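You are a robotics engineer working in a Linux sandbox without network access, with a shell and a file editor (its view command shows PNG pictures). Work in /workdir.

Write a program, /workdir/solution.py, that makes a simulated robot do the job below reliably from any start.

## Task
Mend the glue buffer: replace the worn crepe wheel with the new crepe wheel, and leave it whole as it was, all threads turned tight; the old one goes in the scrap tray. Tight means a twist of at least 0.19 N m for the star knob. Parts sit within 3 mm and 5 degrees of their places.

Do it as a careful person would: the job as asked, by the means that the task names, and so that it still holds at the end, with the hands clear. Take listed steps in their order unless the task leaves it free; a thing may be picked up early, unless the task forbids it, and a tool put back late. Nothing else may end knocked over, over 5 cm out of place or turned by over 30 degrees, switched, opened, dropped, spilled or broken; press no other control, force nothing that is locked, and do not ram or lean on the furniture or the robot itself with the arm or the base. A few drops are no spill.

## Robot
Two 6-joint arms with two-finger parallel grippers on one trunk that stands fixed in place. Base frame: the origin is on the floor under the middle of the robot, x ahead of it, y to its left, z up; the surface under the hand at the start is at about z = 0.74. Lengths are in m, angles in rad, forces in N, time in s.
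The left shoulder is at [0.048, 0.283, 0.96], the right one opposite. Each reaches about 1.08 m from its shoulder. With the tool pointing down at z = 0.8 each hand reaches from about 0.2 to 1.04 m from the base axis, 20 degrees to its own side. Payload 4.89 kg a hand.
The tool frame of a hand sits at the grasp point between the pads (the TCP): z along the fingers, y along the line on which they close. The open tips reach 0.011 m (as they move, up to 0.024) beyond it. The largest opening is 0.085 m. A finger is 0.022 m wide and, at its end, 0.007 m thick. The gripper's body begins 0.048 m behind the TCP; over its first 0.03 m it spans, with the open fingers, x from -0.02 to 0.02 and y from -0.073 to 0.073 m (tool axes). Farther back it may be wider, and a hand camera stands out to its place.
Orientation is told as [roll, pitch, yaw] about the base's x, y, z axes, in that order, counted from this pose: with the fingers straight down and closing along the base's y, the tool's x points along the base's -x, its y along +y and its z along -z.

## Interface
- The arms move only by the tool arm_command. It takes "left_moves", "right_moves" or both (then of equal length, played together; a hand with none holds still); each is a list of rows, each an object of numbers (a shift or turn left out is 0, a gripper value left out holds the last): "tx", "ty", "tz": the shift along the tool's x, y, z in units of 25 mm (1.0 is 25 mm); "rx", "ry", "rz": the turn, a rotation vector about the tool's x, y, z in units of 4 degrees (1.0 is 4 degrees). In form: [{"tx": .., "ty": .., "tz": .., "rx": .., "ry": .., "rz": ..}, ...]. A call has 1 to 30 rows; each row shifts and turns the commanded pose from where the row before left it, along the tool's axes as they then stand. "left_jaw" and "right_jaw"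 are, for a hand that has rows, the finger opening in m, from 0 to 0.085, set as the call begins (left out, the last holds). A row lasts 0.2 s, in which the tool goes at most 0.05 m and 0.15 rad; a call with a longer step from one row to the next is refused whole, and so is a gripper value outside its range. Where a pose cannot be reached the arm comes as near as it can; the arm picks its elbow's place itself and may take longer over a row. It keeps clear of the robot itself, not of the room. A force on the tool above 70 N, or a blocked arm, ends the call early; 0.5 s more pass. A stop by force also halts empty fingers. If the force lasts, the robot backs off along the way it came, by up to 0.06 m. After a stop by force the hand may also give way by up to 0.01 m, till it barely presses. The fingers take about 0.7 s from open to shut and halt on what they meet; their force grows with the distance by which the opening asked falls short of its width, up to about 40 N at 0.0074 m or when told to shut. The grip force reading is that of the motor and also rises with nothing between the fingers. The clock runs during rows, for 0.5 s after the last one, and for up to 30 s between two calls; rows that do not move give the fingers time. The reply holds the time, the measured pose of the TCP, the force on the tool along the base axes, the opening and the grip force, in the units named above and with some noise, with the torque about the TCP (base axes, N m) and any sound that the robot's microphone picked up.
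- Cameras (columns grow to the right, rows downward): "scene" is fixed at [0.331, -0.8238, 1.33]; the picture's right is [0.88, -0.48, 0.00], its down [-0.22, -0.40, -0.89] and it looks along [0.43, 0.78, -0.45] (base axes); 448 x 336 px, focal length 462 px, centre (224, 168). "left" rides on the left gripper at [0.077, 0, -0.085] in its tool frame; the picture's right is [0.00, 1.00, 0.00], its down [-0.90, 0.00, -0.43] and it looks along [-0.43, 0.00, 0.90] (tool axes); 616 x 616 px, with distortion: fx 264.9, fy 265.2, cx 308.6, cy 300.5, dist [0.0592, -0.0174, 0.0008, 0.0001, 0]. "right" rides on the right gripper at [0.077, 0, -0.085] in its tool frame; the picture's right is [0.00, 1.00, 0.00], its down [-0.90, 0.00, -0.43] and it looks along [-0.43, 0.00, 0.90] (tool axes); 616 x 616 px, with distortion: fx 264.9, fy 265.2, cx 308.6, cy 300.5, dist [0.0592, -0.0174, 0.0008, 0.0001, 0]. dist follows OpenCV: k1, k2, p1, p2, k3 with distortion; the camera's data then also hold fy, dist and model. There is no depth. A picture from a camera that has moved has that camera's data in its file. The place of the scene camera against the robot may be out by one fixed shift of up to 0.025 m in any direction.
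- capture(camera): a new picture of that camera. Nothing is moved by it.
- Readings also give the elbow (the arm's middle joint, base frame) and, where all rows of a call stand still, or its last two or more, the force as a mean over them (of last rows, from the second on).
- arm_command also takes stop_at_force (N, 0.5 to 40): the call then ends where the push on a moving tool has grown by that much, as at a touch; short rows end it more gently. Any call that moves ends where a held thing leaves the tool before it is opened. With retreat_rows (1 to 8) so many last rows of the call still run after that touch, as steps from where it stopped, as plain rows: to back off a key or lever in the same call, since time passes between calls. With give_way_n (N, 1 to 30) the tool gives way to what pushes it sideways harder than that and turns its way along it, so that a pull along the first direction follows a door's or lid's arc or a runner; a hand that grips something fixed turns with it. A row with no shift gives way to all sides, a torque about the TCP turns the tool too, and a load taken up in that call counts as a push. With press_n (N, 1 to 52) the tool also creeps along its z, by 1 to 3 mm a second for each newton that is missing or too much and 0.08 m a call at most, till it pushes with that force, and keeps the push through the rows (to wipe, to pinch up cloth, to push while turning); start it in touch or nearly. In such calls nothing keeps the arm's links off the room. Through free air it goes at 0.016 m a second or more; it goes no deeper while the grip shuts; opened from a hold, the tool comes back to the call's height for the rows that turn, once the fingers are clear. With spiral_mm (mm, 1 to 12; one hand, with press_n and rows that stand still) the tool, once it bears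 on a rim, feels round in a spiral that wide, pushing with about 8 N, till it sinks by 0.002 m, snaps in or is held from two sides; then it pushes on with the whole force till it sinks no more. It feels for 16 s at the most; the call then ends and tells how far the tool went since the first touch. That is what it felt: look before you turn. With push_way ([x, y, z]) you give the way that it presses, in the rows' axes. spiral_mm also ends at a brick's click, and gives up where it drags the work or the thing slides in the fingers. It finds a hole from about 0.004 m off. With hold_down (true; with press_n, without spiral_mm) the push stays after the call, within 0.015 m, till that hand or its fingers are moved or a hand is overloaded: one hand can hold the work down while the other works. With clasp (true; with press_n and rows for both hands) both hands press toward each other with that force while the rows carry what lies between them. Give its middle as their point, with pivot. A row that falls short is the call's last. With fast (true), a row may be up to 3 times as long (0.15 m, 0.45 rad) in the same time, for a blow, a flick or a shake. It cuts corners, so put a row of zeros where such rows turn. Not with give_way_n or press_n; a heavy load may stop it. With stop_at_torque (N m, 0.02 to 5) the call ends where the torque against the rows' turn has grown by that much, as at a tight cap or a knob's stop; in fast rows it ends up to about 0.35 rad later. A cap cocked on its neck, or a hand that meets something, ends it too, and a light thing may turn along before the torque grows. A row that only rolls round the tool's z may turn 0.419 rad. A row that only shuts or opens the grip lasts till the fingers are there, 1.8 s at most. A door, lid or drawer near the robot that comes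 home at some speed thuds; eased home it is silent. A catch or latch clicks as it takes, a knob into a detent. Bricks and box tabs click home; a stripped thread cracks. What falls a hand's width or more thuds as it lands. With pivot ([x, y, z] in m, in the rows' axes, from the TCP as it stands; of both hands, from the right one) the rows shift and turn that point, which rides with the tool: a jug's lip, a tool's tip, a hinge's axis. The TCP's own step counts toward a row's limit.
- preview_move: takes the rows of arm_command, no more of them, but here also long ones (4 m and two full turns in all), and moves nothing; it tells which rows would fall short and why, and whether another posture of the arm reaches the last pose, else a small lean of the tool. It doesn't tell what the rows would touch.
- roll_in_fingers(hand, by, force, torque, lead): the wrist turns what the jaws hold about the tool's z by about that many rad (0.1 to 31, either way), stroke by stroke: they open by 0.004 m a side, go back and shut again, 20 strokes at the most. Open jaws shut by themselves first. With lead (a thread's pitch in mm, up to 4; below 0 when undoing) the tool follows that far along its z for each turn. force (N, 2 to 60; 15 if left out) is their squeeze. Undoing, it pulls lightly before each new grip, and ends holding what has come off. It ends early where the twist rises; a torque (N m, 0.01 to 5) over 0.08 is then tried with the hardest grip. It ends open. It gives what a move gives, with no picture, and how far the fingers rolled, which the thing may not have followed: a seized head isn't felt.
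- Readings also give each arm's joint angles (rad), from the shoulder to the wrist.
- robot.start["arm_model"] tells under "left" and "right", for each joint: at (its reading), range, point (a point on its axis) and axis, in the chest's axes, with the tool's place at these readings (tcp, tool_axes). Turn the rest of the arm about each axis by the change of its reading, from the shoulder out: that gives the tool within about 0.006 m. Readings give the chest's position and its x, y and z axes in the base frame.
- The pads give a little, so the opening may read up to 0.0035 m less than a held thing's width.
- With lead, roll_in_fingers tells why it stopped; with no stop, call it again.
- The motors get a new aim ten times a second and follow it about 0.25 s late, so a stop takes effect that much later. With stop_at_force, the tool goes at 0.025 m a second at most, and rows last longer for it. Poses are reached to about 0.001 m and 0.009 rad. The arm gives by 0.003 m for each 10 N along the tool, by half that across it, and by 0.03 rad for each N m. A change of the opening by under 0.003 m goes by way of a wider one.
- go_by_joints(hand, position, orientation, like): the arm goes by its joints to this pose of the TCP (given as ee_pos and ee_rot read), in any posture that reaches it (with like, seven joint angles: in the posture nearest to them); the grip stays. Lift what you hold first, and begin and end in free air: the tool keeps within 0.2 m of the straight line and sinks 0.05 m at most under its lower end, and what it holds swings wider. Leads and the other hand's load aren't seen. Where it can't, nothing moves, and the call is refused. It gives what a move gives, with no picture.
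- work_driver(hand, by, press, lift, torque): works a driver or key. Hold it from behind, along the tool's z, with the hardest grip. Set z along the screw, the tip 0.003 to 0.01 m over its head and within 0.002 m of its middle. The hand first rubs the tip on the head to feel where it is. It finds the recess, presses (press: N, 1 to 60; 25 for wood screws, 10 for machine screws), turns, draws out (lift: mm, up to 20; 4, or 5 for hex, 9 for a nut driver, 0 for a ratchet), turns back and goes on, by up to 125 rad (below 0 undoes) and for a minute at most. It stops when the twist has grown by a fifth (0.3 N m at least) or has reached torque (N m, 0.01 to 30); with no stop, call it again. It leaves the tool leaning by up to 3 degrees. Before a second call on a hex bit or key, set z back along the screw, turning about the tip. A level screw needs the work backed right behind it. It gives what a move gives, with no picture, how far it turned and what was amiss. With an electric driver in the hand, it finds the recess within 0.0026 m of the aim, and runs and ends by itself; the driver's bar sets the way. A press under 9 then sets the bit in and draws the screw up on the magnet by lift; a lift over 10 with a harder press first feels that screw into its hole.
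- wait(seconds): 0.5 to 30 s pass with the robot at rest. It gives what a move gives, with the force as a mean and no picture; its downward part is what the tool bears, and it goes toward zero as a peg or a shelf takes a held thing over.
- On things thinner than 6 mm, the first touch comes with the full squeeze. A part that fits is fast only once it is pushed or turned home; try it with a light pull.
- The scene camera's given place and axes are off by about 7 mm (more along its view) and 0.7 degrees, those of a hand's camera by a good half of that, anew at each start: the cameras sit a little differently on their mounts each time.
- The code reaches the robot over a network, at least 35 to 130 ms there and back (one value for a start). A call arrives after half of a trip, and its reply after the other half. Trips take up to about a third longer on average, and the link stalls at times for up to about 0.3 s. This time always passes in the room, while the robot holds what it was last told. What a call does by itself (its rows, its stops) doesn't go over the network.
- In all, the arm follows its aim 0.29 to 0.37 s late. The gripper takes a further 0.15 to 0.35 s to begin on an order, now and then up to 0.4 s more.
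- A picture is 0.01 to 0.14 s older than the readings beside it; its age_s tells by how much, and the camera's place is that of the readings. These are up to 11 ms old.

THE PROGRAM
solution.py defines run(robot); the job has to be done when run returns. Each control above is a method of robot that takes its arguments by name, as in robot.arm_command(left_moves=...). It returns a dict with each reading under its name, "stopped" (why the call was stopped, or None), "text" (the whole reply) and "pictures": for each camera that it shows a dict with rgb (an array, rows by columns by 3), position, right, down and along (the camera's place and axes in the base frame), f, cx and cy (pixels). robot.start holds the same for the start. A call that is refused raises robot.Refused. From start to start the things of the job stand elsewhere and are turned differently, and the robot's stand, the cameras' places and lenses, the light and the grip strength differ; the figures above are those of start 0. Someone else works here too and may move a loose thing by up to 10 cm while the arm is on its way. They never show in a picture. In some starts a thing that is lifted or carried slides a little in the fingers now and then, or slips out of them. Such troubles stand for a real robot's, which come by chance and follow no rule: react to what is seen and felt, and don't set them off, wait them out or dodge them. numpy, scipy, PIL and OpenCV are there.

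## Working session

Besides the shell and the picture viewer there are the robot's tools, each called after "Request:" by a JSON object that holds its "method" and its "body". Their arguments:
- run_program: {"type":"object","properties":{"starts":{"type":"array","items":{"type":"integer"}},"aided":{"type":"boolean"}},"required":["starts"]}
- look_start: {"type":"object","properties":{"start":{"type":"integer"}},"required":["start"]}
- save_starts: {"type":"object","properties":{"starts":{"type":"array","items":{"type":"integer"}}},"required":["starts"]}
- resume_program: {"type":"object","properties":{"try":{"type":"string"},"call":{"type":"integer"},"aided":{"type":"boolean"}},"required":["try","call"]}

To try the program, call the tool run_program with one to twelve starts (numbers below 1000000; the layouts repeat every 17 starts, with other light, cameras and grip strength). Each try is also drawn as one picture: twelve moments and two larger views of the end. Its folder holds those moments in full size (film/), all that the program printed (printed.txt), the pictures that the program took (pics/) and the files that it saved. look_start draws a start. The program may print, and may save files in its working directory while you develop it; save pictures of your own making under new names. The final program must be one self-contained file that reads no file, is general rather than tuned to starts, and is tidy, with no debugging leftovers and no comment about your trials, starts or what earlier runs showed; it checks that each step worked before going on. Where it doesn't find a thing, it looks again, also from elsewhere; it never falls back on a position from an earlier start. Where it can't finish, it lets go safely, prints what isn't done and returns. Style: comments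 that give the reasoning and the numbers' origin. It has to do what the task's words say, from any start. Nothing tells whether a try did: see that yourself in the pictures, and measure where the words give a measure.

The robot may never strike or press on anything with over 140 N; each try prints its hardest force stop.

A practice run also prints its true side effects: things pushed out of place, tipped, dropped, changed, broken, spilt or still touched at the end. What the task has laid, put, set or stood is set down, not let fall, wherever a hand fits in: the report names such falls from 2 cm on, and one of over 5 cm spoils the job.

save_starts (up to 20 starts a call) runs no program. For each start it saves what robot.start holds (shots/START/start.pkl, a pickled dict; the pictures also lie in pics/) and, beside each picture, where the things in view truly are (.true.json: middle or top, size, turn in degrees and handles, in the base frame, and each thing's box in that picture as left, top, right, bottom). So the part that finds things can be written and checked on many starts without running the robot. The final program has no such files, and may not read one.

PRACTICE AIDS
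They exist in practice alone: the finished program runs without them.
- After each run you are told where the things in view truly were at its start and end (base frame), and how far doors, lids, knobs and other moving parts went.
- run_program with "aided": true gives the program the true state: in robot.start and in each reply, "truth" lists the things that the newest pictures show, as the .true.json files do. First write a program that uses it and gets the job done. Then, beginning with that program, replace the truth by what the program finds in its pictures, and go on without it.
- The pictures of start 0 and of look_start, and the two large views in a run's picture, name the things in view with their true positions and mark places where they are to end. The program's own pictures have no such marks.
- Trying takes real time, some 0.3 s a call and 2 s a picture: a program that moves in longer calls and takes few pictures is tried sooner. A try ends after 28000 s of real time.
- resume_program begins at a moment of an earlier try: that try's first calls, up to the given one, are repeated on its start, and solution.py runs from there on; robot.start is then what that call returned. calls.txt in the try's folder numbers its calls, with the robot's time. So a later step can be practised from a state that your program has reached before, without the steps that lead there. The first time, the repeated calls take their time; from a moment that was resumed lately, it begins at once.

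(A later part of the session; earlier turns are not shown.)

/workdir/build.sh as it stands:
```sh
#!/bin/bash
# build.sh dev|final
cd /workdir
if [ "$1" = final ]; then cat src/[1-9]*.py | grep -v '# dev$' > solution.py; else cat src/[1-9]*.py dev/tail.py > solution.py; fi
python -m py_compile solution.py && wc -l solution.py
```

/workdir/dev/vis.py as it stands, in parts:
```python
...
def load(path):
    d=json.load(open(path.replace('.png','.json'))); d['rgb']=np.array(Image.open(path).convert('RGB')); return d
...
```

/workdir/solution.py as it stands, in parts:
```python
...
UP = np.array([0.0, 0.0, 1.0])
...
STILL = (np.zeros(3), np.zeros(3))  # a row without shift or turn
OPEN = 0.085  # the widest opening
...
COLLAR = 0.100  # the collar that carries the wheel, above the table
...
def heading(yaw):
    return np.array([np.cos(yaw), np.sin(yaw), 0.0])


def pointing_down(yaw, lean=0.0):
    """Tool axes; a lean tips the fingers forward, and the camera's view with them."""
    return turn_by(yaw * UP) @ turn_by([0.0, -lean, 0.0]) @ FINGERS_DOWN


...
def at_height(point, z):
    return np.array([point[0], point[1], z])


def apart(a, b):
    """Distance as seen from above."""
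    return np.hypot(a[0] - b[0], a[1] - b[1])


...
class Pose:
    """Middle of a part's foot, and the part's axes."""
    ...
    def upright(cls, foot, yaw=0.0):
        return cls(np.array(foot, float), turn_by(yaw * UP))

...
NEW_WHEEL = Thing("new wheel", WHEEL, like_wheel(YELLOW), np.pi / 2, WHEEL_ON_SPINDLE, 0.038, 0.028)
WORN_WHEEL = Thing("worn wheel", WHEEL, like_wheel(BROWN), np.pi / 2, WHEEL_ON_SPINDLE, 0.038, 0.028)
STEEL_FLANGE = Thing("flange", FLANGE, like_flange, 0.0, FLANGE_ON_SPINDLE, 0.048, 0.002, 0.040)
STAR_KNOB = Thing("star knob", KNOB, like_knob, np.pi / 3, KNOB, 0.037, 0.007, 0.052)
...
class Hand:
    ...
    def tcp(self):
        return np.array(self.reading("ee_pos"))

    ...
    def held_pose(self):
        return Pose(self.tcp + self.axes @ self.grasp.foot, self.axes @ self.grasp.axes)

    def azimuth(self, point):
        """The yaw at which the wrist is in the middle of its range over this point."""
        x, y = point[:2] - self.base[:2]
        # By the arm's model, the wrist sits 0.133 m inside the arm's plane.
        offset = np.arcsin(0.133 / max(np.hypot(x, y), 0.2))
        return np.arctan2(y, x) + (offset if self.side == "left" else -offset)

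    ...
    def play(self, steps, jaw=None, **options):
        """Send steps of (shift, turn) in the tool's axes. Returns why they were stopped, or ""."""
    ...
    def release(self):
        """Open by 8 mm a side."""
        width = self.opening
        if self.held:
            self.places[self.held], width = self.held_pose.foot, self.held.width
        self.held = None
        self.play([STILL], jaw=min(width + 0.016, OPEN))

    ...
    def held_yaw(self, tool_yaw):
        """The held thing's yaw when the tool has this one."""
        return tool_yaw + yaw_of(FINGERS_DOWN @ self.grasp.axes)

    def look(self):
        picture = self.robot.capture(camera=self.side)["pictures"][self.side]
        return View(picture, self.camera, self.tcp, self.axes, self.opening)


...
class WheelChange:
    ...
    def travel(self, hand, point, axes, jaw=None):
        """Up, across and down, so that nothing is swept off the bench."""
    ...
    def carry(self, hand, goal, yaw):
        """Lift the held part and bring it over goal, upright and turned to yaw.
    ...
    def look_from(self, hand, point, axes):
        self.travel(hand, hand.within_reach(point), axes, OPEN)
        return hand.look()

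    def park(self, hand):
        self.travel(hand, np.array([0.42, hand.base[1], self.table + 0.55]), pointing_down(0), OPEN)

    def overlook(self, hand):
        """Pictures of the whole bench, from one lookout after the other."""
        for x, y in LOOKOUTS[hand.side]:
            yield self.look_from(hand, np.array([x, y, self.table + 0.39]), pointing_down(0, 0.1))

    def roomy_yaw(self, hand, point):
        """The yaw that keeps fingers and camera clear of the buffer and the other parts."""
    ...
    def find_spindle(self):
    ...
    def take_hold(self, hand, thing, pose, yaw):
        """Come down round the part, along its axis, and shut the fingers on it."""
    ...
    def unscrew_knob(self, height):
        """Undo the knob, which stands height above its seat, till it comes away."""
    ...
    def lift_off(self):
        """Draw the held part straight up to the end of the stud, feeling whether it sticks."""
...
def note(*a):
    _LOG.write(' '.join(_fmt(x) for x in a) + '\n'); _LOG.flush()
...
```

View /workdir/runs/016_start19/film.png

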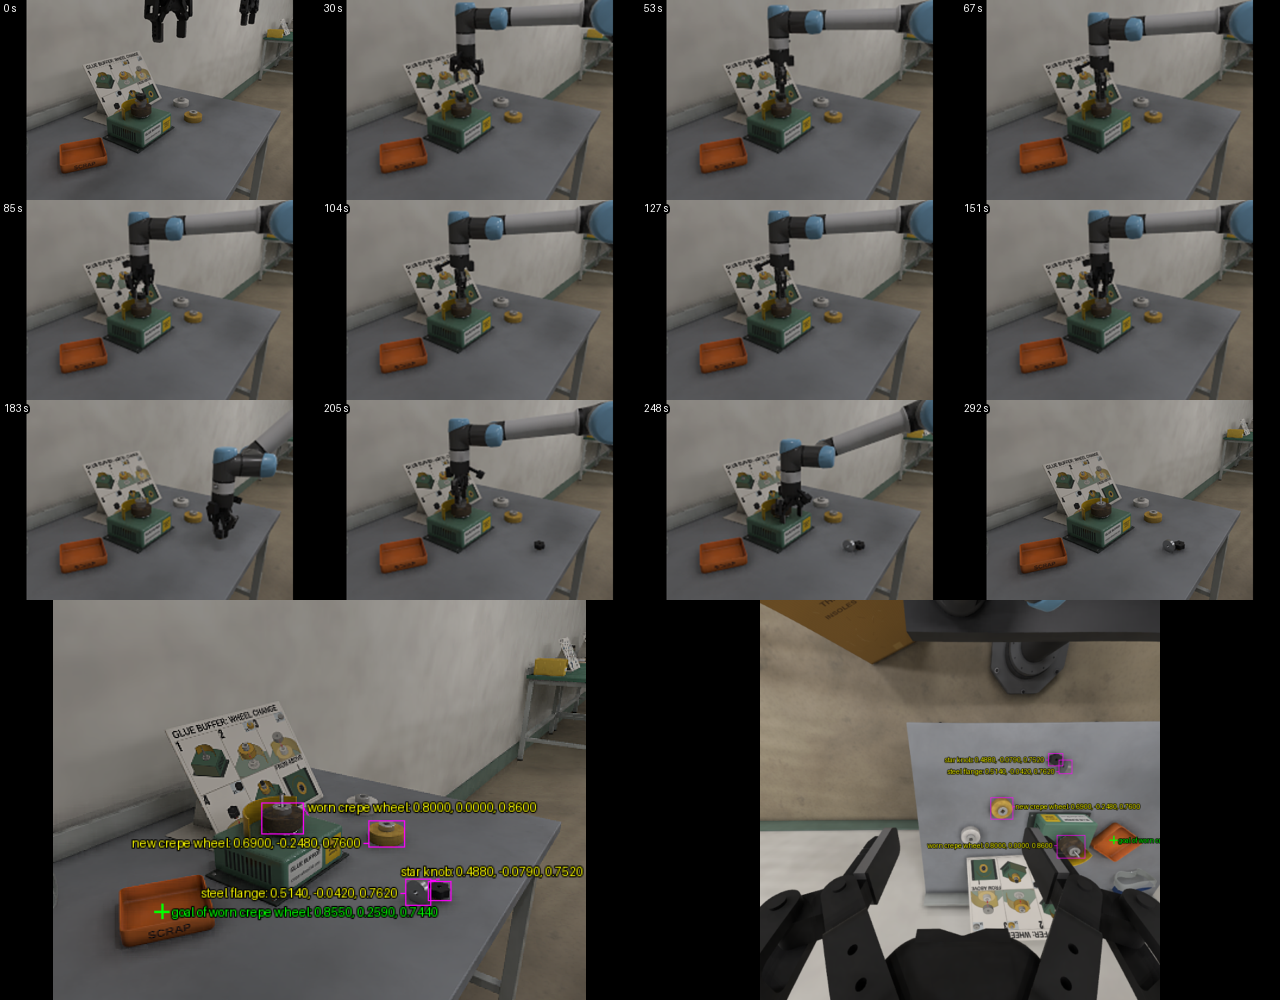

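```bash
cd /workdir && for d in runs/016_* ; do echo "== $d"; grep -n 'TROUBLE.*slipped' -B3 -A8 $d/log.txt | grep -v 'candidate\|    fit\|jaw' | cut -c1-330 ; done; grep -h '^in hand\|^spiral' runs/016_*/log.txt | cut -c1-100
```

```text
== runs/016_start17
106-  #88 t191.2 r n6 {'force': 12} [0.700 -0.050 0.929] e [0.7 0.5 0.6] [-0.004 -0.001 0.344] F [ 0.1 -0.1 -2.7] T 0.010 w 44.400  
107-  #89 t196.1 r n17  [0.489 0.011 0.819] e [-1.2  0.2  0.6] [-0.003 -0.002 0.569] F [-0.57  0.16 -0.12] T 0.030 w 0.000 the held thing left the tool; the commanded pose is now the measured one 
109:TROUBLE the flange slipped out of the fingers
111-  #92 t201.1 r n6  [0.489 0.012 0.955] e [-0.2  1.2 -0.3] [-0.003 -0.002 0.569] F [-0.28 -0.22  0.52] T 0.040 w 80.900  
113-  #94 capture | new [0.657, -0.291, 0.76] y-157.0 t0 | steel [0.494, 0.008, 0.746] y-81.0 t0 | star [0.491, -0.11, 0.752] y-17.0 t0 | worn [0.7, -0.05, 0.86] y-90.0 t0 | scrap [0.73, 0.222, 0.744] y-53.0 t
114-free spot [ 0.3859 -0.0503  0.74  ] 0.091
116-  #96 capture | new [0.657, -0.291, 0.76] y-157.0 t0 | steel [0.494, 0.008, 0.746] y-81.0 t0 | star [0.491, -0.11, 0.752] y-17.0 t0 | worn [0.7, -0.05, 0.86] y-90.0 t0 | scrap [0.73, 0.222, 0.744] y-53.0 t | scrap [0.73, 0.222, 0.757] y-53.0 t0
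== runs/016_start18
185-  #141 t289.1 r n6  [0.432 -0.040 0.821] e [ 0.5 -0.3  1.6] [0.002 -0.002 0.543] F [-0.25 -0.53  0.24] T 0.000 w 0.000 the held thing left the tool; the commanded pose is now the measured one 
187:TROUBLE the flange slipped out of the fingers
189-  #144 t293.9 r n6  [0.432 -0.040 0.954] e [ 0.1  0.  -1.2] [0.002 -0.004 0.543] F [-0.29 -0.04  0.53] T 0.010 w 79.500  
191-  #146 capture | new [0.65, -0.1, 0.86] y89.0 t0 | steel [0.433, -0.039, 0.746] y-81.0 t0 | star [0.439, -0.16, 0.752] y-4.0 t0 | worn [0.44, 0.086, 0.76] y-67.0 t0 | scrap [0.63, 0.201, 0.744] y-53.0 t | scrap [0.63, 0.201, 0.757] y-53.0 t0
195-  #148 capture | new [0.65, -0.1, 0.86] y89.0 t0 | steel [0.433, -0.039, 0.746] y-81.0 t0 | star [0.439, -0.16, 0.752] y-4.0 t0 | worn [0.44, 0.086, 0.76] y-67.0 t0 | scrap [0.63, 0.201, 0.744] y-53.0 t | scrap [0.63, 0.201, 0.757] y-53.0 t0
== runs/016_start19
82-  #70 t151.7 r n2 {'force': 12} [0.800 -0.001 0.938] e [-0.2 -0.4  1.2] [-0.002 0.000 2.970] F [ 0.4 -0.2 -0.7] T -0.010 w 37.900  
83-  #71 t158.4 r n30  [0.595 -0.058 0.829] e [-0.   0.4  1.7] [0.000 -0.003 0.656] F [-0.6  0.2 -0.3] T 0.000 w 0.000  
85:TROUBLE the star knob slipped out of the fingers
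87-  #74 t163.5 r n6  [0.596 -0.058 0.957] e [0.8 0.5 1.5] [0.000 -0.003 0.656] F [-0.69 -0.07  0.52] T -0.010 w 68.800  
89-  #76 capture | new [0.69, -0.248, 0.76] y147.0 t0 | steel [0.8, 0.0, 0.886] y-90.0 t0 | star [0.598, -0.058, 0.752] y26.0 t0 | worn [0.8, 0.0, 0.86] y-90.0 t0 | scrap [0.855, 0.259, 0.744] y-123.0 t
90-free spot [ 0.488  -0.0782  0.7404] 0.090
92-  #78 capture | new [0.69, -0.248, 0.76] y147.0 t0 | steel [0.8, 0.0, 0.886] y-90.0 t0 | star [0.598, -0.058, 0.752] y26.0 t0 | worn [0.8, 0.0, 0.86] y-90.0 t0 | scrap [0.855, 0.259, 0.744] y-123.0 t
--
126-  #100 t209.5 r n5 {'force': 12} [0.800 0.001 0.929] e [ 0.2  0.7 -0. ] [0.002 0.000 0.361] F [-0.7  1.3 -1.1] T 0.000 w 44.500  
127-  #101 t212.0 r n16  [0.629 -0.001 0.949] e [ 38.5  -0.8 129.8] [0.002 -0.014 0.361] F [-0.5  0.1  0. ] T 0.020 w 0.100 the held thing left the tool; the commanded pose is now the measured one {'heard': 'thud'}
129:TROUBLE the flange slipped out of the fingers
131-  #104 t216.5 r n3  [0.628 -0.002 0.955] e [-1.  -0.5 -0.3] [0.002 -0.010 0.361] F [-0.3   0.3  -0.15] T 0.000 w 80.300  
133-  #106 capture | new [0.69, -0.248, 0.76] y147.0 t0 | steel [0.514, -0.042, 0.762] y170.0 t90 | star [0.488, -0.079, 0.752] y0.0 t0 | worn [0.8, 0.0, 0.86] y-90.0 t0 | scrap [0.855, 0.259, 0.744] y-123.0 t
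134-free spot [0.61   0.0278 0.7404] 0.090
136-  #108 capture | new [0.69, -0.248, 0.76] y147.0 t0 | steel [0.514, -0.042, 0.762] y170.0 t90 | star [0.488, -0.079, 0.752] y0.0 t0 | worn [0.8, 0.0, 0.86] y-90.0 t0 | scrap [0.855, 0.259, 0.744] y-123.0 t | scrap [0.855, 0.259, 0.757] y-123.0 t0
== runs/016_start20
== runs/016_start21
== runs/016_start22
in hand star knob [[-0.6295  0.1191  0.6065] [ -0.6234   0.5549 -11.8968] [ 0.4908 -0.1096  0.7955]]
in hand flange [[ 0.2825 -0.0256  0.1916] [ 0.0902 -0.2293 -0.0155] [ 0.3874 -0.0522  0.7947]]
in hand worn wheel [[ 0.3342 -0.2294 -0.0572] [ 0.169  -0.419   0.6496] [0.4904 0.1095 0.7952]]
in hand new wheel [[-0.1024 -0.1862 -0.2316] [ 0.055  -0.4432 -0.1006] [ 0.6552 -0.2926  0.7955]]
in hand flange [[-0.2348 -0.0869 -0.0106] [ 0.2061 -0.1397 -0.0019] [ 0.4272 -0.0958  0.794 ]]
in hand star knob [[-0.7417  0.1333  1.2416] [ -0.7981   0.1125 -60.3516] [ 0.4916 -0.1094  0.7932]]
in hand worn wheel [[ 0.1192  0.5018 -0.019 ] [  0.0608   0.0073 -90.2954] [0.7312 0.2221 0.7945]]
in hand star knob [[-0.8475  0.0615  1.0168] [ -0.0855  -0.5358 -24.3386] [ 0.4405 -0.1592  0.7955]]
in hand flange [[-0.0655 -0.0654  2.1337] [ 0.1868  1.9407 -0.0615] [ 0.4312 -0.0412  0.7927]]
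in hand worn wheel [[ 0.1343  0.0416 -0.1725] [ 0.0109 -0.3728  0.132 ] [0.4397 0.0861 0.7951]]
in hand new wheel [[-0.3527 -0.0291  0.0152] [  0.4553  -0.2643 -91.3477] [ 0.6661 -0.345   0.7963]]
in hand flange [[-0.1356 -0.0524 -0.0377] [-0.0388 -0.1947 -0.002 ] [ 0.4311 -0.0391  0.7962]]
in hand star knob [[-0.6388  0.0911  1.0582] [ -0.3612   0.2503 -60.1943] [ 0.4394 -0.1603  0.7934]]
in hand worn wheel [[ 0.233  -0.4865 -1.0066] [-0.4915 -0.191  -0.2826] [0.6312 0.202  0.7965]]
in hand star knob [[-1.9465 -0.3012  1.6029] [  2.1416  -0.4621 -59.9054] [ 0.4904 -0.0742  0.794 ]]
in hand star knob [[-1.0348  0.0439  0.6186] [ -0.2904   0.1212 -26.8857] [ 0.5412 -0.1093  0.7954]]
in hand flange [[ 0.283  -0.0884 -0.266 ] [ 0.0881 -0.144   0.0118] [0.5518 0.0103 0.7956]]
in hand worn wheel [[ 0.1878 -0.0791 -0.3139] [ 0.1345 -0.3614  0.2662] [0.5322 0.1359 0.7967]]
in hand new wheel [[-0.0057 -0.1151  0.1304] [  0.1329  -0.2713 -89.9909] [ 0.8116 -0.2648  0.7969]]
in hand flange [[-0.1243 -0.0835  0.0612] [-0.0602 -0.0065 -0.0011] [0.554  0.0089 0.7951]]
in hand star knob [[-1.2825 -0.128   1.1433] [0.4325 0.2186 0.2757] [ 0.5411 -0.1111  0.7939]]
in hand worn wheel [[-0.6111 -0.014   0.7402] [-0.1144 -0.1816 -0.0825] [0.7216 0.2939 0.7972]]
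in hand star knob [[-0.756   0.0765  1.428 ] [ -1.0641   0.9563 -34.3488] [ 0.6414 -0.1596  0.7962]]
in hand flange [[-0.3639  0.0053  0.2787] [ 0.2574 -0.1128 -0.0165] [ 0.6392 -0.0387  0.7974]]
in hand worn wheel [[-0.0429  0.0065 -0.5616] [ 0.152  -0.4178 -0.1399] [0.6494 0.0879 0.7992]]
in hand new wheel [[-0.3356  0.0514 -0.0363] [ 0.0223 -0.4859 -0.1088] [ 0.8055 -0.3016  0.7954]]
in hand flange [[ 0.0021  0.0148 -0.0074] [ 0.1411 -0.0852 -0.0001] [ 0.6393 -0.041   0.7955]]
in hand star knob [[-1.4604  0.2098  1.5909] [-1.122   0.1687 -0.1549] [ 0.6378 -0.1603  0.7946]]
in hand worn wheel [[ 0.0965 -0.0024 -0.3705] [  0.2215  -0.338  -90.7806] [0.8484 0.2158 0.7973]]
in hand star knob [[-1.168  -0.1236  1.4544] [ -0.4181   1.0965 -27.5301] [ 0.5914 -0.0594  0.7954]]
in hand flange [[ 0.3447 -0.1132  0.4439] [-0.0215 -0.1523 -0.0213] [0.5903 0.0585 0.7935]]
in hand worn wheel [[ 0.1915 -0.0878  0.2381] [-0.0042 -0.3263  0.3372] [0.5924 0.1859 0.795 ]]
in hand new wheel [[ 0.0121 -0.1127 -0.1463] [-0.057  -0.5542  0.4708] [ 0.6766 -0.2004  0.7955]]
in hand flange [[-0.1883 -0.105   0.1462] [-0.0998 -0.2581 -0.0191] [0.5934 0.0601 0.7959]]
in hand star knob [[-1.1149 -0.1252  1.2786] [ -0.1564   1.2544 -59.7841] [ 0.5907 -0.0618  0.7939]]
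in hand worn wheel [[-0.0367 -0.1075  0.4544] [  0.2748  -0.1256 -90.1652] [0.7803 0.391  0.7938]]
```

```bash
cd /workdir && cat > dev/exp_drop.py <<'E'

# ======== experiment: how do parts land when let go over the buffer? ========
KEY = {STAR_KNOB: 'star', STEEL_FLANGE: 'steel', WORN_WHEEL: 'worn', NEW_WHEEL: 'new'}
def _truth(rep, thing):
    T = [t for t in rep['truth'] if t['name'].startswith(KEY[thing]) and 'centre' in t]
    return T[0] if T else None
def _work(self):
    h = self.right; robot = h.robot
    rng = np.random.default_rng(int(1e4 * abs(h.tcp[0] + h.tcp[1] * 7)))
    self.park(self.left)
    def see():
        self.travel(h, np.array([0.56, -0.08, 1.13]), pointing_down(0, 0.1), OPEN)
        rep = robot.capture(camera='right'); return rep
    rep = see()
    self.spindle = np.array(_truth(rep, STAR_KNOB)['centre']) - [0, 0, 0.064]
    for thing in (STAR_KNOB, STEEL_FLANGE, WORN_WHEEL, NEW_WHEEL):
        try:
            for k in range(3):
                t = _truth(rep, thing)
                if t is None or t['tilt'] > 3: break
                foot = np.array(t['centre']) - UP * thing.shape.height / 2
                if k and foot[2] > 0.75: break
                if thing is STAR_KNOB and k == 0: self.unscrew_knob(0); self.lift_off()
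                elif foot[2] > 0.75: self.take_hold(h, thing, Pose.upright(foot), h.azimuth(foot)); self.lift_off()
                else: self.take_hold(h, thing, Pose.upright(foot), self.roomy_yaw(h, foot))
                r = rng.uniform(0.004, 0.115 if 'wheel' in thing.name else 0.095); a = np.pi + rng.uniform(-.6, .6)
                if thing is NEW_WHEEL: a = np.pi + rng.uniform(.6, 1.6)
                self.carry(h, self.spindle + r * heading(a), h.held_yaw(h.azimuth(self.spindle)))
                w = h.held.width; h.held = None
                h.play([(0.04 * heading(a) @ h.aim_axes, np.zeros(3))] * 2 + [STILL] * 8, jaw=w + 0.01)
                rep = see(); t = _truth(rep, thing)
                note('DROP', _STATE['n'], KEY[thing], 'r', r, 'a', np.degrees(a), '->', t and [np.array(t['centre']) - at_height(self.spindle, .74), 'tilt', t['tilt']])
        except Trouble as e:
            note('TROUBLE', e); h.release(); rep = see()
WheelChange.work = _work
E
./build.sh dev && cat dev/exp_drop.py >> solution.py
```

```text
1179 solution.py
```

Request:
{"method": "run_program", "body": {"starts": [0,1,2,3,4,5,6,7,8,9,10,11], "aided": true}}

```text
start 0: the program ran to its end; ended at 180 s after 84 calls; force stops 0; side effects: buffer worn was dropped, not set down; picture: runs/017_start0/film.png
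truly, at the start (base frame, m): new crepe wheel middle [0.657, -0.291, 0.76], turned -157.0 degrees; steel flange middle [0.7, -0.05, 0.886], turned -90.0 degrees; star knob middle [0.7, -0.05, 0.904], turned -90.0 degrees; worn crepe wheel middle [0.7, -0.05, 0.86], turned -90.0 degrees; scrap tray top [0.73, 0.222, 0.744], turned -53.0 degrees; scrap tray middle [0.73, 0.222, 0.757], turned -53.0 degrees
truly, at the end (base frame, m): new crepe wheel middle [0.58, -0.309, 0.76], turned -157.0 degrees; steel flange middle [0.65, -0.089, 0.831], turned -118.0 degrees; star knob middle [0.572, -0.198, 0.755], turned -176.0 degrees; worn crepe wheel middle [0.533, -0.08, 0.76], turned -125.0 degrees; scrap tray top [0.73, 0.222, 0.744], turned -53.0 degrees

start 1: the program ran to its end; ended at 258 s after 112 calls; force stops 0; side effects: buffer worn was dropped, not set down; picture: runs/017_start1/film.png
truly, at the start (base frame, m): new crepe wheel middle [0.666, -0.344, 0.76], turned 88.0 degrees; steel flange middle [0.65, -0.1, 0.886], turned -90.0 degrees; star knob middle [0.65, -0.1, 0.904], turned -90.0 degrees; worn crepe wheel middle [0.65, -0.1, 0.86], turned -90.0 degrees; scrap tray top [0.63, 0.201, 0.744], turned -53.0 degrees
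truly, at the end (base frame, m): new crepe wheel middle [0.507, -0.174, 0.76], turned 69.0 degrees; steel flange middle [0.585, -0.07, 0.831], turned -18.0 degrees; star knob middle [0.465, -0.327, 0.752], turned -28.0 degrees; worn crepe wheel middle [0.452, -0.01, 0.76], turned -1.0 degrees; scrap tray top [0.63, 0.201, 0.744], turned -53.0 degrees

start 2: the program ran to its end; ended at 143 s after 65 calls; force stops 0; side effects: none; picture: runs/017_start2/film.png
truly, at the start (base frame, m): new crepe wheel middle [0.69, -0.248, 0.76], turned 147.0 degrees; steel flange middle [0.8, 0.0, 0.886], turned -90.0 degrees; star knob middle [0.8, 0.0, 0.904], turned -90.0 degrees; worn crepe wheel middle [0.8, 0.0, 0.86], turned -90.0 degrees; scrap tray top [0.855, 0.259, 0.744], turned -123.0 degrees
truly, at the end (base frame, m):

start 3: the program ran to its end; ended at 182 s after 84 calls; force stops 0; side effects: buffer worn was dropped, not set down; picture: runs/017_start3/film.png
truly, at the start (base frame, m): new crepe wheel middle [0.811, -0.264, 0.76], turned 118.0 degrees; steel flange middle [0.75, -0.05, 0.886], turned -90.0 degrees; star knob middle [0.75, -0.05, 0.904], turned -90.0 degrees; worn crepe wheel middle [0.75, -0.05, 0.86], turned -90.0 degrees; scrap tray top [0.72, 0.293, 0.744], turned -58.0 degrees; scrap tray middle [0.72, 0.293, 0.757], turned -58.0 degrees
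truly, at the end (base frame, m): new crepe wheel middle [0.703, -0.106, 0.847], turned 135.0 degrees; steel flange middle [0.687, -0.025, 0.831], turned -94.0 degrees; star knob middle [0.368, -0.079, 0.752], turned 177.0 degrees; worn crepe wheel middle [0.167, -0.099, 0.066], turned -20.0 degrees; scrap tray top [0.72, 0.293, 0.744], turned -58.0 degrees

start 4: the program ran to its end; ended at 180 s after 84 calls; force stops 0; side effects: buffer worn was dropped, not set down; picture: runs/017_start4/film.png
truly, at the start (base frame, m): new crepe wheel middle [0.807, -0.305, 0.76], turned -174.0 degrees; steel flange middle [0.85, -0.1, 0.886], turned -90.0 degrees; star knob middle [0.85, -0.1, 0.904], turned -90.0 degrees; worn crepe wheel middle [0.85, -0.1, 0.86], turned -90.0 degrees; scrap tray top [0.849, 0.214, 0.744], turned -106.0 degrees
truly, at the end (base frame, m): new crepe wheel middle [0.832, -0.255, 0.76], turned 166.0 degrees; steel flange middle [0.78, -0.053, 0.831], turned -163.0 degrees; star knob middle [0.568, -0.493, 0.758], turned 134.0 degrees; worn crepe wheel middle [0.71, -0.116, 0.76], turned -44.0 degrees; scrap tray top [0.849, 0.214, 0.744], turned -106.0 degrees

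start 5: the program ran to its end; ended at 235 s after 103 calls; force stops 0; side effects: buffer knob on the floor; buffer worn was dropped, not set down; buffer flange was dropped, not set down; buffer new was dropped, not set down; picture: runs/017_start5/film.png
truly, at the start (base frame, m): new crepe wheel middle [0.677, -0.198, 0.76], turned -59.0 degrees; steel flange middle [0.8, 0.0, 0.886], turned -90.0 degrees; star knob middle [0.8, 0.0, 0.904], turned -90.0 degrees; worn crepe wheel middle [0.8, 0.0, 0.86], turned -90.0 degrees; scrap tray top [0.779, 0.392, 0.744], turned -83.0 degrees
truly, at the end (base frame, m): new crepe wheel middle [0.711, -0.421, 0.76], turned 141.0 degrees; steel flange middle [0.738, -0.036, 0.831], turned -33.0 degrees; worn crepe wheel middle [0.659, -0.044, 0.76], turned -94.0 degrees; scrap tray top [0.779, 0.392, 0.744], turned -83.0 degrees

start 6: the program ran to its end; ended at 180 s after 84 calls; force stops 0; side effects: buffer new on the floor; picture: runs/017_start6/film.png
truly, at the start (base frame, m): new crepe wheel middle [0.504, -0.08, 0.76], turned -32.0 degrees; steel flange middle [0.75, 0.0, 0.886], turned -90.0 degrees; star knob middle [0.75, 0.0, 0.904], turned -90.0 degrees; worn crepe wheel middle [0.75, 0.0, 0.86], turned -90.0 degrees; scrap tray top [0.652, 0.323, 0.744], turned -59.0 degrees
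truly, at the end (base frame, m): new crepe wheel middle [-0.397, -0.626, 0.02], turned -124.0 degrees; steel flange middle [0.673, -0.01, 0.831], turned -88.0 degrees; star knob middle [0.484, 0.053, 0.752], turned 152.0 degrees; worn crepe wheel middle [0.664, -0.013, 0.857], turned -85.0 degrees; scrap tray top [0.652, 0.323, 0.744], turned -59.0 degrees

start 7: the program ran to its end; ended at 207 s after 93 calls; force stops 0; side effects: none; picture: runs/017_start7/film.png
truly, at the start (base frame, m): new crepe wheel middle [0.738, -0.228, 0.76], turned -85.0 degrees; steel flange middle [0.75, -0.05, 0.886], turned -90.0 degrees; star knob middle [0.75, -0.05, 0.904], turned -90.0 degrees; worn crepe wheel middle [0.75, -0.05, 0.86], turned -90.0 degrees; scrap tray top [0.785, 0.353, 0.744], turned -103.0 degrees
truly, at the end (base frame, m): new crepe wheel middle [0.719, -0.365, 0.772], turned -76.0 degrees; steel flange middle [0.665, -0.046, 0.831], turned -95.0 degrees; star knob middle [0.706, -0.004, 0.837], turned 113.0 degrees; worn crepe wheel middle [0.682, -0.058, 0.858], turned -88.0 degrees; scrap tray top [0.785, 0.353, 0.744], turned -103.0 degrees

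start 8: the program ran to its end; ended at 177 s after 85 calls; force stops 0; side effects: buffer worn was dropped, not set down; picture: runs/017_start8/film.png
truly, at the start (base frame, m): new crepe wheel middle [0.793, -0.207, 0.76], turned 41.0 degrees; steel flange middle [0.8, 0.0, 0.886], turned -90.0 degrees; star knob middle [0.8, 0.0, 0.904], turned -90.0 degrees; worn crepe wheel middle [0.8, 0.0, 0.86], turned -90.0 degrees; scrap tray top [0.895, 0.286, 0.744], turned -75.0 degrees
truly, at the end (base frame, m): new crepe wheel middle [0.73, -0.218, 0.76], turned 45.0 degrees; steel flange middle [0.602, 0.059, 0.762], turned -85.0 degrees; star knob middle [0.472, 0.368, 0.758], turned 177.0 degrees; worn crepe wheel middle [0.621, 0.02, 0.777], turned -140.0 degrees; scrap tray top [0.895, 0.286, 0.744], turned -75.0 degrees

start 9: the program ran to its end; ended at 234 s after 104 calls; force stops 0; side effects: buffer worn was dropped, not set down; picture: runs/017_start9/film.png
truly, at the start (base frame, m): new crepe wheel middle [0.59, -0.425, 0.76], turned -89.0 degrees; steel flange middle [0.75, -0.15, 0.886], turned -90.0 degrees; star knob middle [0.75, -0.15, 0.904], turned -90.0 degrees; worn crepe wheel middle [0.75, -0.15, 0.86], turned -90.0 degrees; scrap tray top [0.805, 0.189, 0.744], turned -115.0 degrees
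truly, at the end (base frame, m): new crepe wheel middle [0.729, -0.221, 0.845], turned -20.0 degrees; steel flange middle [0.579, -0.124, 0.746], turned -54.0 degrees; star knob middle [0.477, -0.392, 0.758], turned 84.0 degrees; worn crepe wheel middle [0.6, -0.284, 0.782], turned 167.0 degrees; scrap tray top [0.805, 0.189, 0.744], turned -115.0 degrees

start 10: the program ran to its end; ended at 215 s after 94 calls; force stops 0; side effects: buffer worn was dropped, not set down; buffer flange was dropped, not set down; buffer new was dropped, not set down; picture: runs/017_start10/film.png
truly, at the start (base frame, m): new crepe wheel middle [0.821, -0.236, 0.76], turned -59.0 degrees; steel flange middle [0.8, 0.0, 0.886], turned -90.0 degrees; star knob middle [0.8, 0.0, 0.904], turned -90.0 degrees; worn crepe wheel middle [0.8, 0.0, 0.86], turned -90.0 degrees; scrap tray top [0.775, 0.29, 0.744], turned -125.0 degrees
truly, at the end (base frame, m): new crepe wheel middle [0.783, -0.312, 0.774], turned -51.0 degrees; steel flange middle [0.456, 0.081, 0.762], turned 49.0 degrees; star knob middle [0.392, -0.159, 0.752], turned -9.0 degrees; worn crepe wheel middle [0.57, -0.027, 0.76], turned -91.0 degrees; scrap tray top [0.775, 0.29, 0.744], turned -125.0 degrees

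start 11: the program ran to its end; ended at 191 s after 84 calls; force stops 0; side effects: buffer new on the floor; buffer worn was dropped, not set down; picture: runs/017_start11/film.png
truly, at the start (base frame, m): new crepe wheel middle [0.51, -0.43, 0.76], turned 61.0 degrees; steel flange middle [0.7, -0.1, 0.886], turned -90.0 degrees; star knob middle [0.7, -0.1, 0.904], turned -90.0 degrees; worn crepe wheel middle [0.7, -0.1, 0.86], turned -90.0 degrees; scrap tray top [0.631, 0.195, 0.744], turned -115.0 degrees
truly, at the end (base frame, m): new crepe wheel middle [-0.373, -1.537, 0.042], turned -147.0 degrees; steel flange middle [0.55, -0.281, 0.762], turned 78.0 degrees; star knob middle [0.45, -0.129, 0.752], turned 176.0 degrees; worn crepe wheel middle [0.586, -0.049, 0.781], turned -160.0 degrees; scrap tray top [0.631, 0.195, 0.744], turned -115.0 degrees
```

```bash
cd /workdir && grep 'DROP\|TROUBLE' runs/017_*/log.txt | sed 's/runs.017_//; s/.log.txt:DROP//' | sort -k3,3 -k5,5n
```

```text
start0/log.txt:TROUBLE the fingers missed the new wheel
start8/log.txt:TROUBLE the fingers missed the new wheel
start9/log.txt:TROUBLE the flange slipped out of the fingers
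start3 84 new r 0.038 a 241.243 -> [[-0.047 -0.056  0.107] tilt 3]
start9 104 new r 0.049 a 245.397 -> [[-0.021 -0.071  0.105] tilt 0]
start4 84 new r 0.057 a 250.465 -> [[-0.018 -0.155  0.02 ] tilt 180]
start1 112 new r 0.061 a 218.484 -> [[-0.143 -0.074  0.02 ] tilt 180]
start5 103 new r 0.064 a 238.219 -> [[-0.089 -0.421  0.02 ] tilt 180]
start6 84 new r 0.068 a 261.556 -> [[-1.147 -0.626 -0.72 ] tilt 180]
start7 93 new r 0.069 a 224.706 -> [[-0.031 -0.315  0.032] tilt 19]
start9 95 new r 0.076 a 268.343 -> [[-0.025 -0.288  0.02 ] tilt 0]
start11 84 new r 0.099 a 221.074 -> [[-1.052 -1.423 -0.698] tilt 90]
start10 94 new r 0.115 a 256.198 -> [[-0.017 -0.312  0.034] tilt 21]
start8 55 star r 0.009 a 164.758 -> [[-0.328  0.368  0.018] tilt 90]
start9 55 star r 0.011 a 194.351 -> [[-0.273 -0.242  0.018] tilt 90]
start10 55 star r 0.019 a 212.722 -> [[-0.351 -0.144  0.012] tilt 0]
start10 64 star r 0.030 a 173.646 -> [[-0.408 -0.159  0.012] tilt 180]
start0 55 star r 0.041 a 166.318 -> [[-0.071 -0.029  0.097] tilt 180]
start6 55 star r 0.059 a 152.558 -> [[-0.266  0.053  0.012] tilt 180]
start2 55 star r 0.061 a 179.162 -> [[-0.307 -0.004  0.015] tilt 44]
start11 55 star r 0.062 a 196.134 -> [[-0.19  -0.069  0.012] tilt 180]
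start4 55 star r 0.064 a 180.430 -> [[-0.282 -0.393  0.018] tilt 90]
start7 55 star r 0.066 a 149.638 -> [[-0.043  0.045  0.097] tilt 180]
start5 55 star r 0.071 a 162.164 -> [[-0.446 -0.003 -0.725] tilt 44]
start3 55 star r 0.081 a 186.718 -> [[-0.375 -0.012  0.012] tilt 180]
start1 55 star r 0.091 a 198.788 -> [[-0.131 -0.044  0.012] tilt 0]
start1 64 star r 0.092 a 154.098 -> [[-0.185 -0.227  0.012] tilt 180]
start0 65 steel r 0.009 a 212.681 -> [[-0.05  -0.039  0.091] tilt 0]
start4 65 steel r 0.018 a 161.356 -> [[-0.07   0.047  0.091] tilt 180]
start5 84 steel r 0.028 a 210.452 -> [[-0.062 -0.037  0.091] tilt 0]
start1 93 steel r 0.029 a 155.266 -> [[-0.066  0.03   0.091] tilt 180]
start9 66 steel r 0.031 a 190.034 -> [[-0.298  0.116  0.006] tilt 0]
start2 65 steel r 0.034 a 179.859 -> None
start6 65 steel r 0.041 a 183.184 -> [[-0.075 -0.008  0.091] tilt 0]
start3 65 steel r 0.043 a 162.329 -> [[-0.063  0.025  0.091] tilt 0]
start8 66 steel r 0.043 a 152.499 -> [[-0.195  0.053  0.022] tilt 90]
start7 74 steel r 0.055 a 178.249 -> [[-0.083  0.004  0.091] tilt 0]
start5 74 steel r 0.061 a 175.253 -> [[-0.123  0.013  0.006] tilt 0]
start5 65 steel r 0.063 a 161.808 -> [[-0.122  0.03   0.006] tilt 0]
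start1 83 steel r 0.076 a 180.931 -> [[-0.152 -0.017  0.006] tilt 0]
start7 65 steel r 0.080 a 182.272 -> [[-0.172  0.001  0.006] tilt 0]
start10 75 steel r 0.083 a 154.982 -> [[-0.344  0.081  0.022] tilt 90]
start11 65 steel r 0.083 a 178.848 -> [[-0.15  -0.181  0.022] tilt 90]
start1 74 steel r 0.084 a 174.133 -> [[-0.124  0.003  0.006] tilt 0]
start8 76 worn r 0.007 a 180.214 -> [[-0.179  0.02   0.037] tilt 127]
start11 75 worn r 0.020 a 148.603 -> [[-0.114  0.051  0.041] tilt 114]
start7 84 worn r 0.021 a 183.871 -> [[-0.068 -0.009  0.118] tilt 7]
start3 75 worn r 0.036 a 185.677 -> [[-0.583 -0.049 -0.674] tilt 180]
start9 86 worn r 0.039 a 201.917 -> [[-0.164 -0.193  0.042] tilt 90]
start6 75 worn r 0.044 a 185.809 -> [[-0.086 -0.013  0.117] tilt 0]
start5 94 worn r 0.057 a 200.424 -> [[-0.141 -0.044  0.02 ] tilt 180]
start0 75 worn r 0.060 a 204.440 -> [[-0.167 -0.03   0.02 ] tilt 180]
start1 103 worn r 0.065 a 146.018 -> [[-0.198  0.09   0.02 ] tilt 180]
start10 85 worn r 0.075 a 196.128 -> [[-0.23  -0.027  0.02 ] tilt 180]
start4 75 worn r 0.080 a 182.550 -> [[-0.14  -0.016  0.02 ] tilt 180]
```

```bash
cd /workdir && python - <<'E'
import pickle,glob,numpy as np
cal={}
for f in sorted(glob.glob('runs/01[346]_*/rec.pkl')):
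    R=pickle.load(open(f,'rb'))
    for r in R:
        if r['spindle'] is not None and r.get('cplace') is not None and r['mount'].any():
            key=round(float(r['pic']['f']),2)
            cal[r['side'],key]=dict(run=f,mount=r['mount'],white=r['white'],cplace=r['cplace'],caxes=r['caxes'],spindle=r['spindle'])
for k,v in cal.items(): print(k,v['run'])
pickle.dump(cal,open('dev/cal.pkl','wb'))
E
cat > dev/restore.py <<'E'

# ======== restore a calibration in a resumed try ========
KEY = {STAR_KNOB: 'star', STEEL_FLANGE: 'steel', WORN_WHEEL: 'worn', NEW_WHEEL: 'new'}
def _truth(rep, thing):
    T = [t for t in rep['truth'] if t['name'].startswith(KEY[thing]) and 'centre' in t]
    return T[0] if T else None
def _restore(self):
    h = self.right; robot = h.robot
    for hand in (self.left, self.right): hand.play([STILL])
    rep = robot.capture(camera='right')
    c = pickle.load(open('/workdir/dev/cal.pkl', 'rb'))['right', round(float(rep['pictures']['right']['f']), 2)]
    h.camera.mount, h.camera.white, h.camera.place, h.camera.axes = c['mount'], c['white'], c['cplace'], c['caxes']
    self.spindle = c['spindle']; self.table = self.spindle[2] - COLLAR; self.shaft_yaw = 0.0
    return rep
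E
cat > dev/exp_shots.py <<'E'
def _work(self):
    rep = _restore(self); h = self.right
    for view in self.overlook(h): pass
    for thing in KEY:
        t = _truth(rep, thing)
        if t is None or t['centre'][2] < .7: continue
        c = np.array(t['centre'])
        try:
            for turn, step in ((0, 0), (-1.6, 0.05), (1.6, 0.05)):
                yaw = h.azimuth(c) + turn
                z = max(c[2] + (0.09 if 'wheel' in thing.name else 0.07), self.knob_top + 0.03 if apart(c, self.spindle) < .17 else 0)
                self.look_from(h, at_height(c, z) + step * heading(yaw), pointing_down(yaw))
                _REC[-1]['target'] = thing.name
        except Trouble as e: note('TROUBLE', e)
WheelChange.work = _work
E
./build.sh dev && cat dev/restore.py dev/exp_shots.py >> solution.py; tail -n1 runs/017_start{2,3,4,5,9,10,11}/calls.txt | grep -v '^$' | paste - -
```

```text
('right', 264.9) runs/016_start22/rec.pkl
('left', 264.9) runs/016_start22/rec.pkl
1179 solution.py
==> runs/017_start2/calls.txt <==	65 143.1 s capture
==> runs/017_start3/calls.txt <==	84 181.7 s capture
==> runs/017_start4/calls.txt <==	84 179.9 s capture
==> runs/017_start5/calls.txt <==	103 235.4 s capture
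==> runs/017_start9/calls.txt <==	104 234.1 s capture
==> runs/017_start10/calls.txt <==	94 214.7 s capture
==> runs/017_start11/calls.txt <==	84 191.3 s capture
```

Request:
{"method": "resume_program", "body": {"try": "017_start9", "call": 104, "aided": true}}

```text
start 9: the program ran to its end; ended at 379 s after 70 calls; force stops 1, the hardest at 70 N; side effects: none; picture: runs/018_start9/film.png
truly, at the start (base frame, m): new crepe wheel middle [0.59, -0.425, 0.76], turned -89.0 degrees; steel flange middle [0.75, -0.15, 0.886], turned -90.0 degrees; star knob middle [0.75, -0.15, 0.904], turned -90.0 degrees; worn crepe wheel middle [0.75, -0.15, 0.86], turned -90.0 degrees; scrap tray top [0.805, 0.189, 0.744], turned -115.0 degrees
truly, at the end (base frame, m): new crepe wheel middle [0.592, -0.429, 0.76], turned -92.0 degrees; steel flange middle [0.567, -0.332, 0.762], turned -62.0 degrees; star knob middle [0.365, -0.545, 0.752], turned -134.0 degrees; worn crepe wheel middle [0.75, -0.151, 0.86], turned -90.0 degrees; scrap tray top [0.805, 0.189, 0.744], turned -115.0 degrees; felt wheel middle [0.78, -0.52, 0.76], turned -80.0 degrees; leaflet middle [0.974, -0.424, 0.873], turned -90.0 degrees
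```

```bash
cd /workdir && grep -n -i 'force on the tool\|blocked' runs/018_start9/log.txt | cut -c1-200 | head -3; cat > dev/exp_drop.py <<'E'

# ======== experiment: let parts go over the buffer, then take pictures of them ========
KEY = {STAR_KNOB: 'star', STEEL_FLANGE: 'steel', WORN_WHEEL: 'worn', NEW_WHEEL: 'new'}
def _truth(rep, thing):
    T = [t for t in rep['truth'] if t['name'].startswith(KEY[thing]) and 'centre' in t]
    return T[0] if T else None
def _see(self):
    h = self.right
    self.travel(h, np.array([0.56, -0.08, 1.13]), pointing_down(0, 0.1), OPEN)
    h.look(); return {'truth': _REC[-1]['truth']}
def _drop(self, thing, rng, r=None):
    h = self.right
    r = rng.uniform(0.004, 0.115 if 'wheel' in thing.name else 0.095) if r is None else r; a = np.pi + rng.uniform(-.6, .6)
    if thing is NEW_WHEEL: a = np.pi + rng.uniform(.6, 1.6)
    self.carry(h, self.spindle + r * heading(a), h.held_yaw(h.azimuth(self.spindle)))
    w = h.held.width; self.places[thing] = h.held_pose.foot; h.held = None
    h.play([(0.04 * heading(a) @ h.aim_axes, np.zeros(3))] * 2 + [STILL] * 8, jaw=w + 0.01)
    rep = _see(self); t = _truth(rep, thing)
    note('DROP', _STATE['n'], KEY[thing], 'r', r, 'a', np.degrees(a), '->', t and [np.array(t['centre']) - at_height(self.spindle, .74), 'tilt', t['tilt']])
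    return rep
def _work(self):
    h = self.right
    rng = np.random.default_rng(int(1e4 * abs(h.tcp[0] + h.tcp[1] * 7)) + 1)
    self.find_spindle()
    rep = _see(self)
    for thing in (STAR_KNOB, STEEL_FLANGE, WORN_WHEEL, NEW_WHEEL):
        try:
            for k in range(3):
                t = _truth(rep, thing)
                if t is None or t['tilt'] > 3: break
                foot = np.array(t['centre']) - UP * thing.shape.height / 2
                if k and foot[2] > 0.75: break
                if thing is STAR_KNOB and k == 0: self.unscrew_knob(0); self.lift_off()
                elif foot[2] > 0.75: self.take_hold(h, thing, Pose.upright(foot), h.azimuth(foot)); self.lift_off()
                else: self.take_hold(h, thing, Pose.upright(foot), self.roomy_yaw(h, foot))
                rep = _drop(self, thing, rng, rng.uniform(.07, .095) if thing is STEEL_FLANGE else None)
        except Trouble as e:
            note('TROUBLE', e); h.release(); rep = _see(self)
    for k, view in zip(range(3), self.overlook(h)): _REC[-1]['target'] = 'overlook'
    for thing in KEY:
        t = _truth(rep, thing)
        if t is None or t['centre'][2] < .7: continue
        c = np.array(t['centre'])
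        try:
            for turn, step in ((0, 0), (-1.6, 0.05), (1.6, 0.05)):
                yaw = h.azimuth(c) + turn
                z = max(c[2] + (0.10 if 'wheel' in thing.name else 0.08), self.knob_top + 0.03 if apart(c, self.spindle) < .17 else 0)
                self.look_from(h, at_height(c, z) + step * heading(yaw), pointing_down(yaw))
                _REC[-1]['target'] = thing.name
        except Trouble as e: note('TROUBLE', e)
WheelChange.work = _work
E
./build.sh dev && cat dev/exp_drop.py >> solution.py
```

```text
1179 solution.py
```

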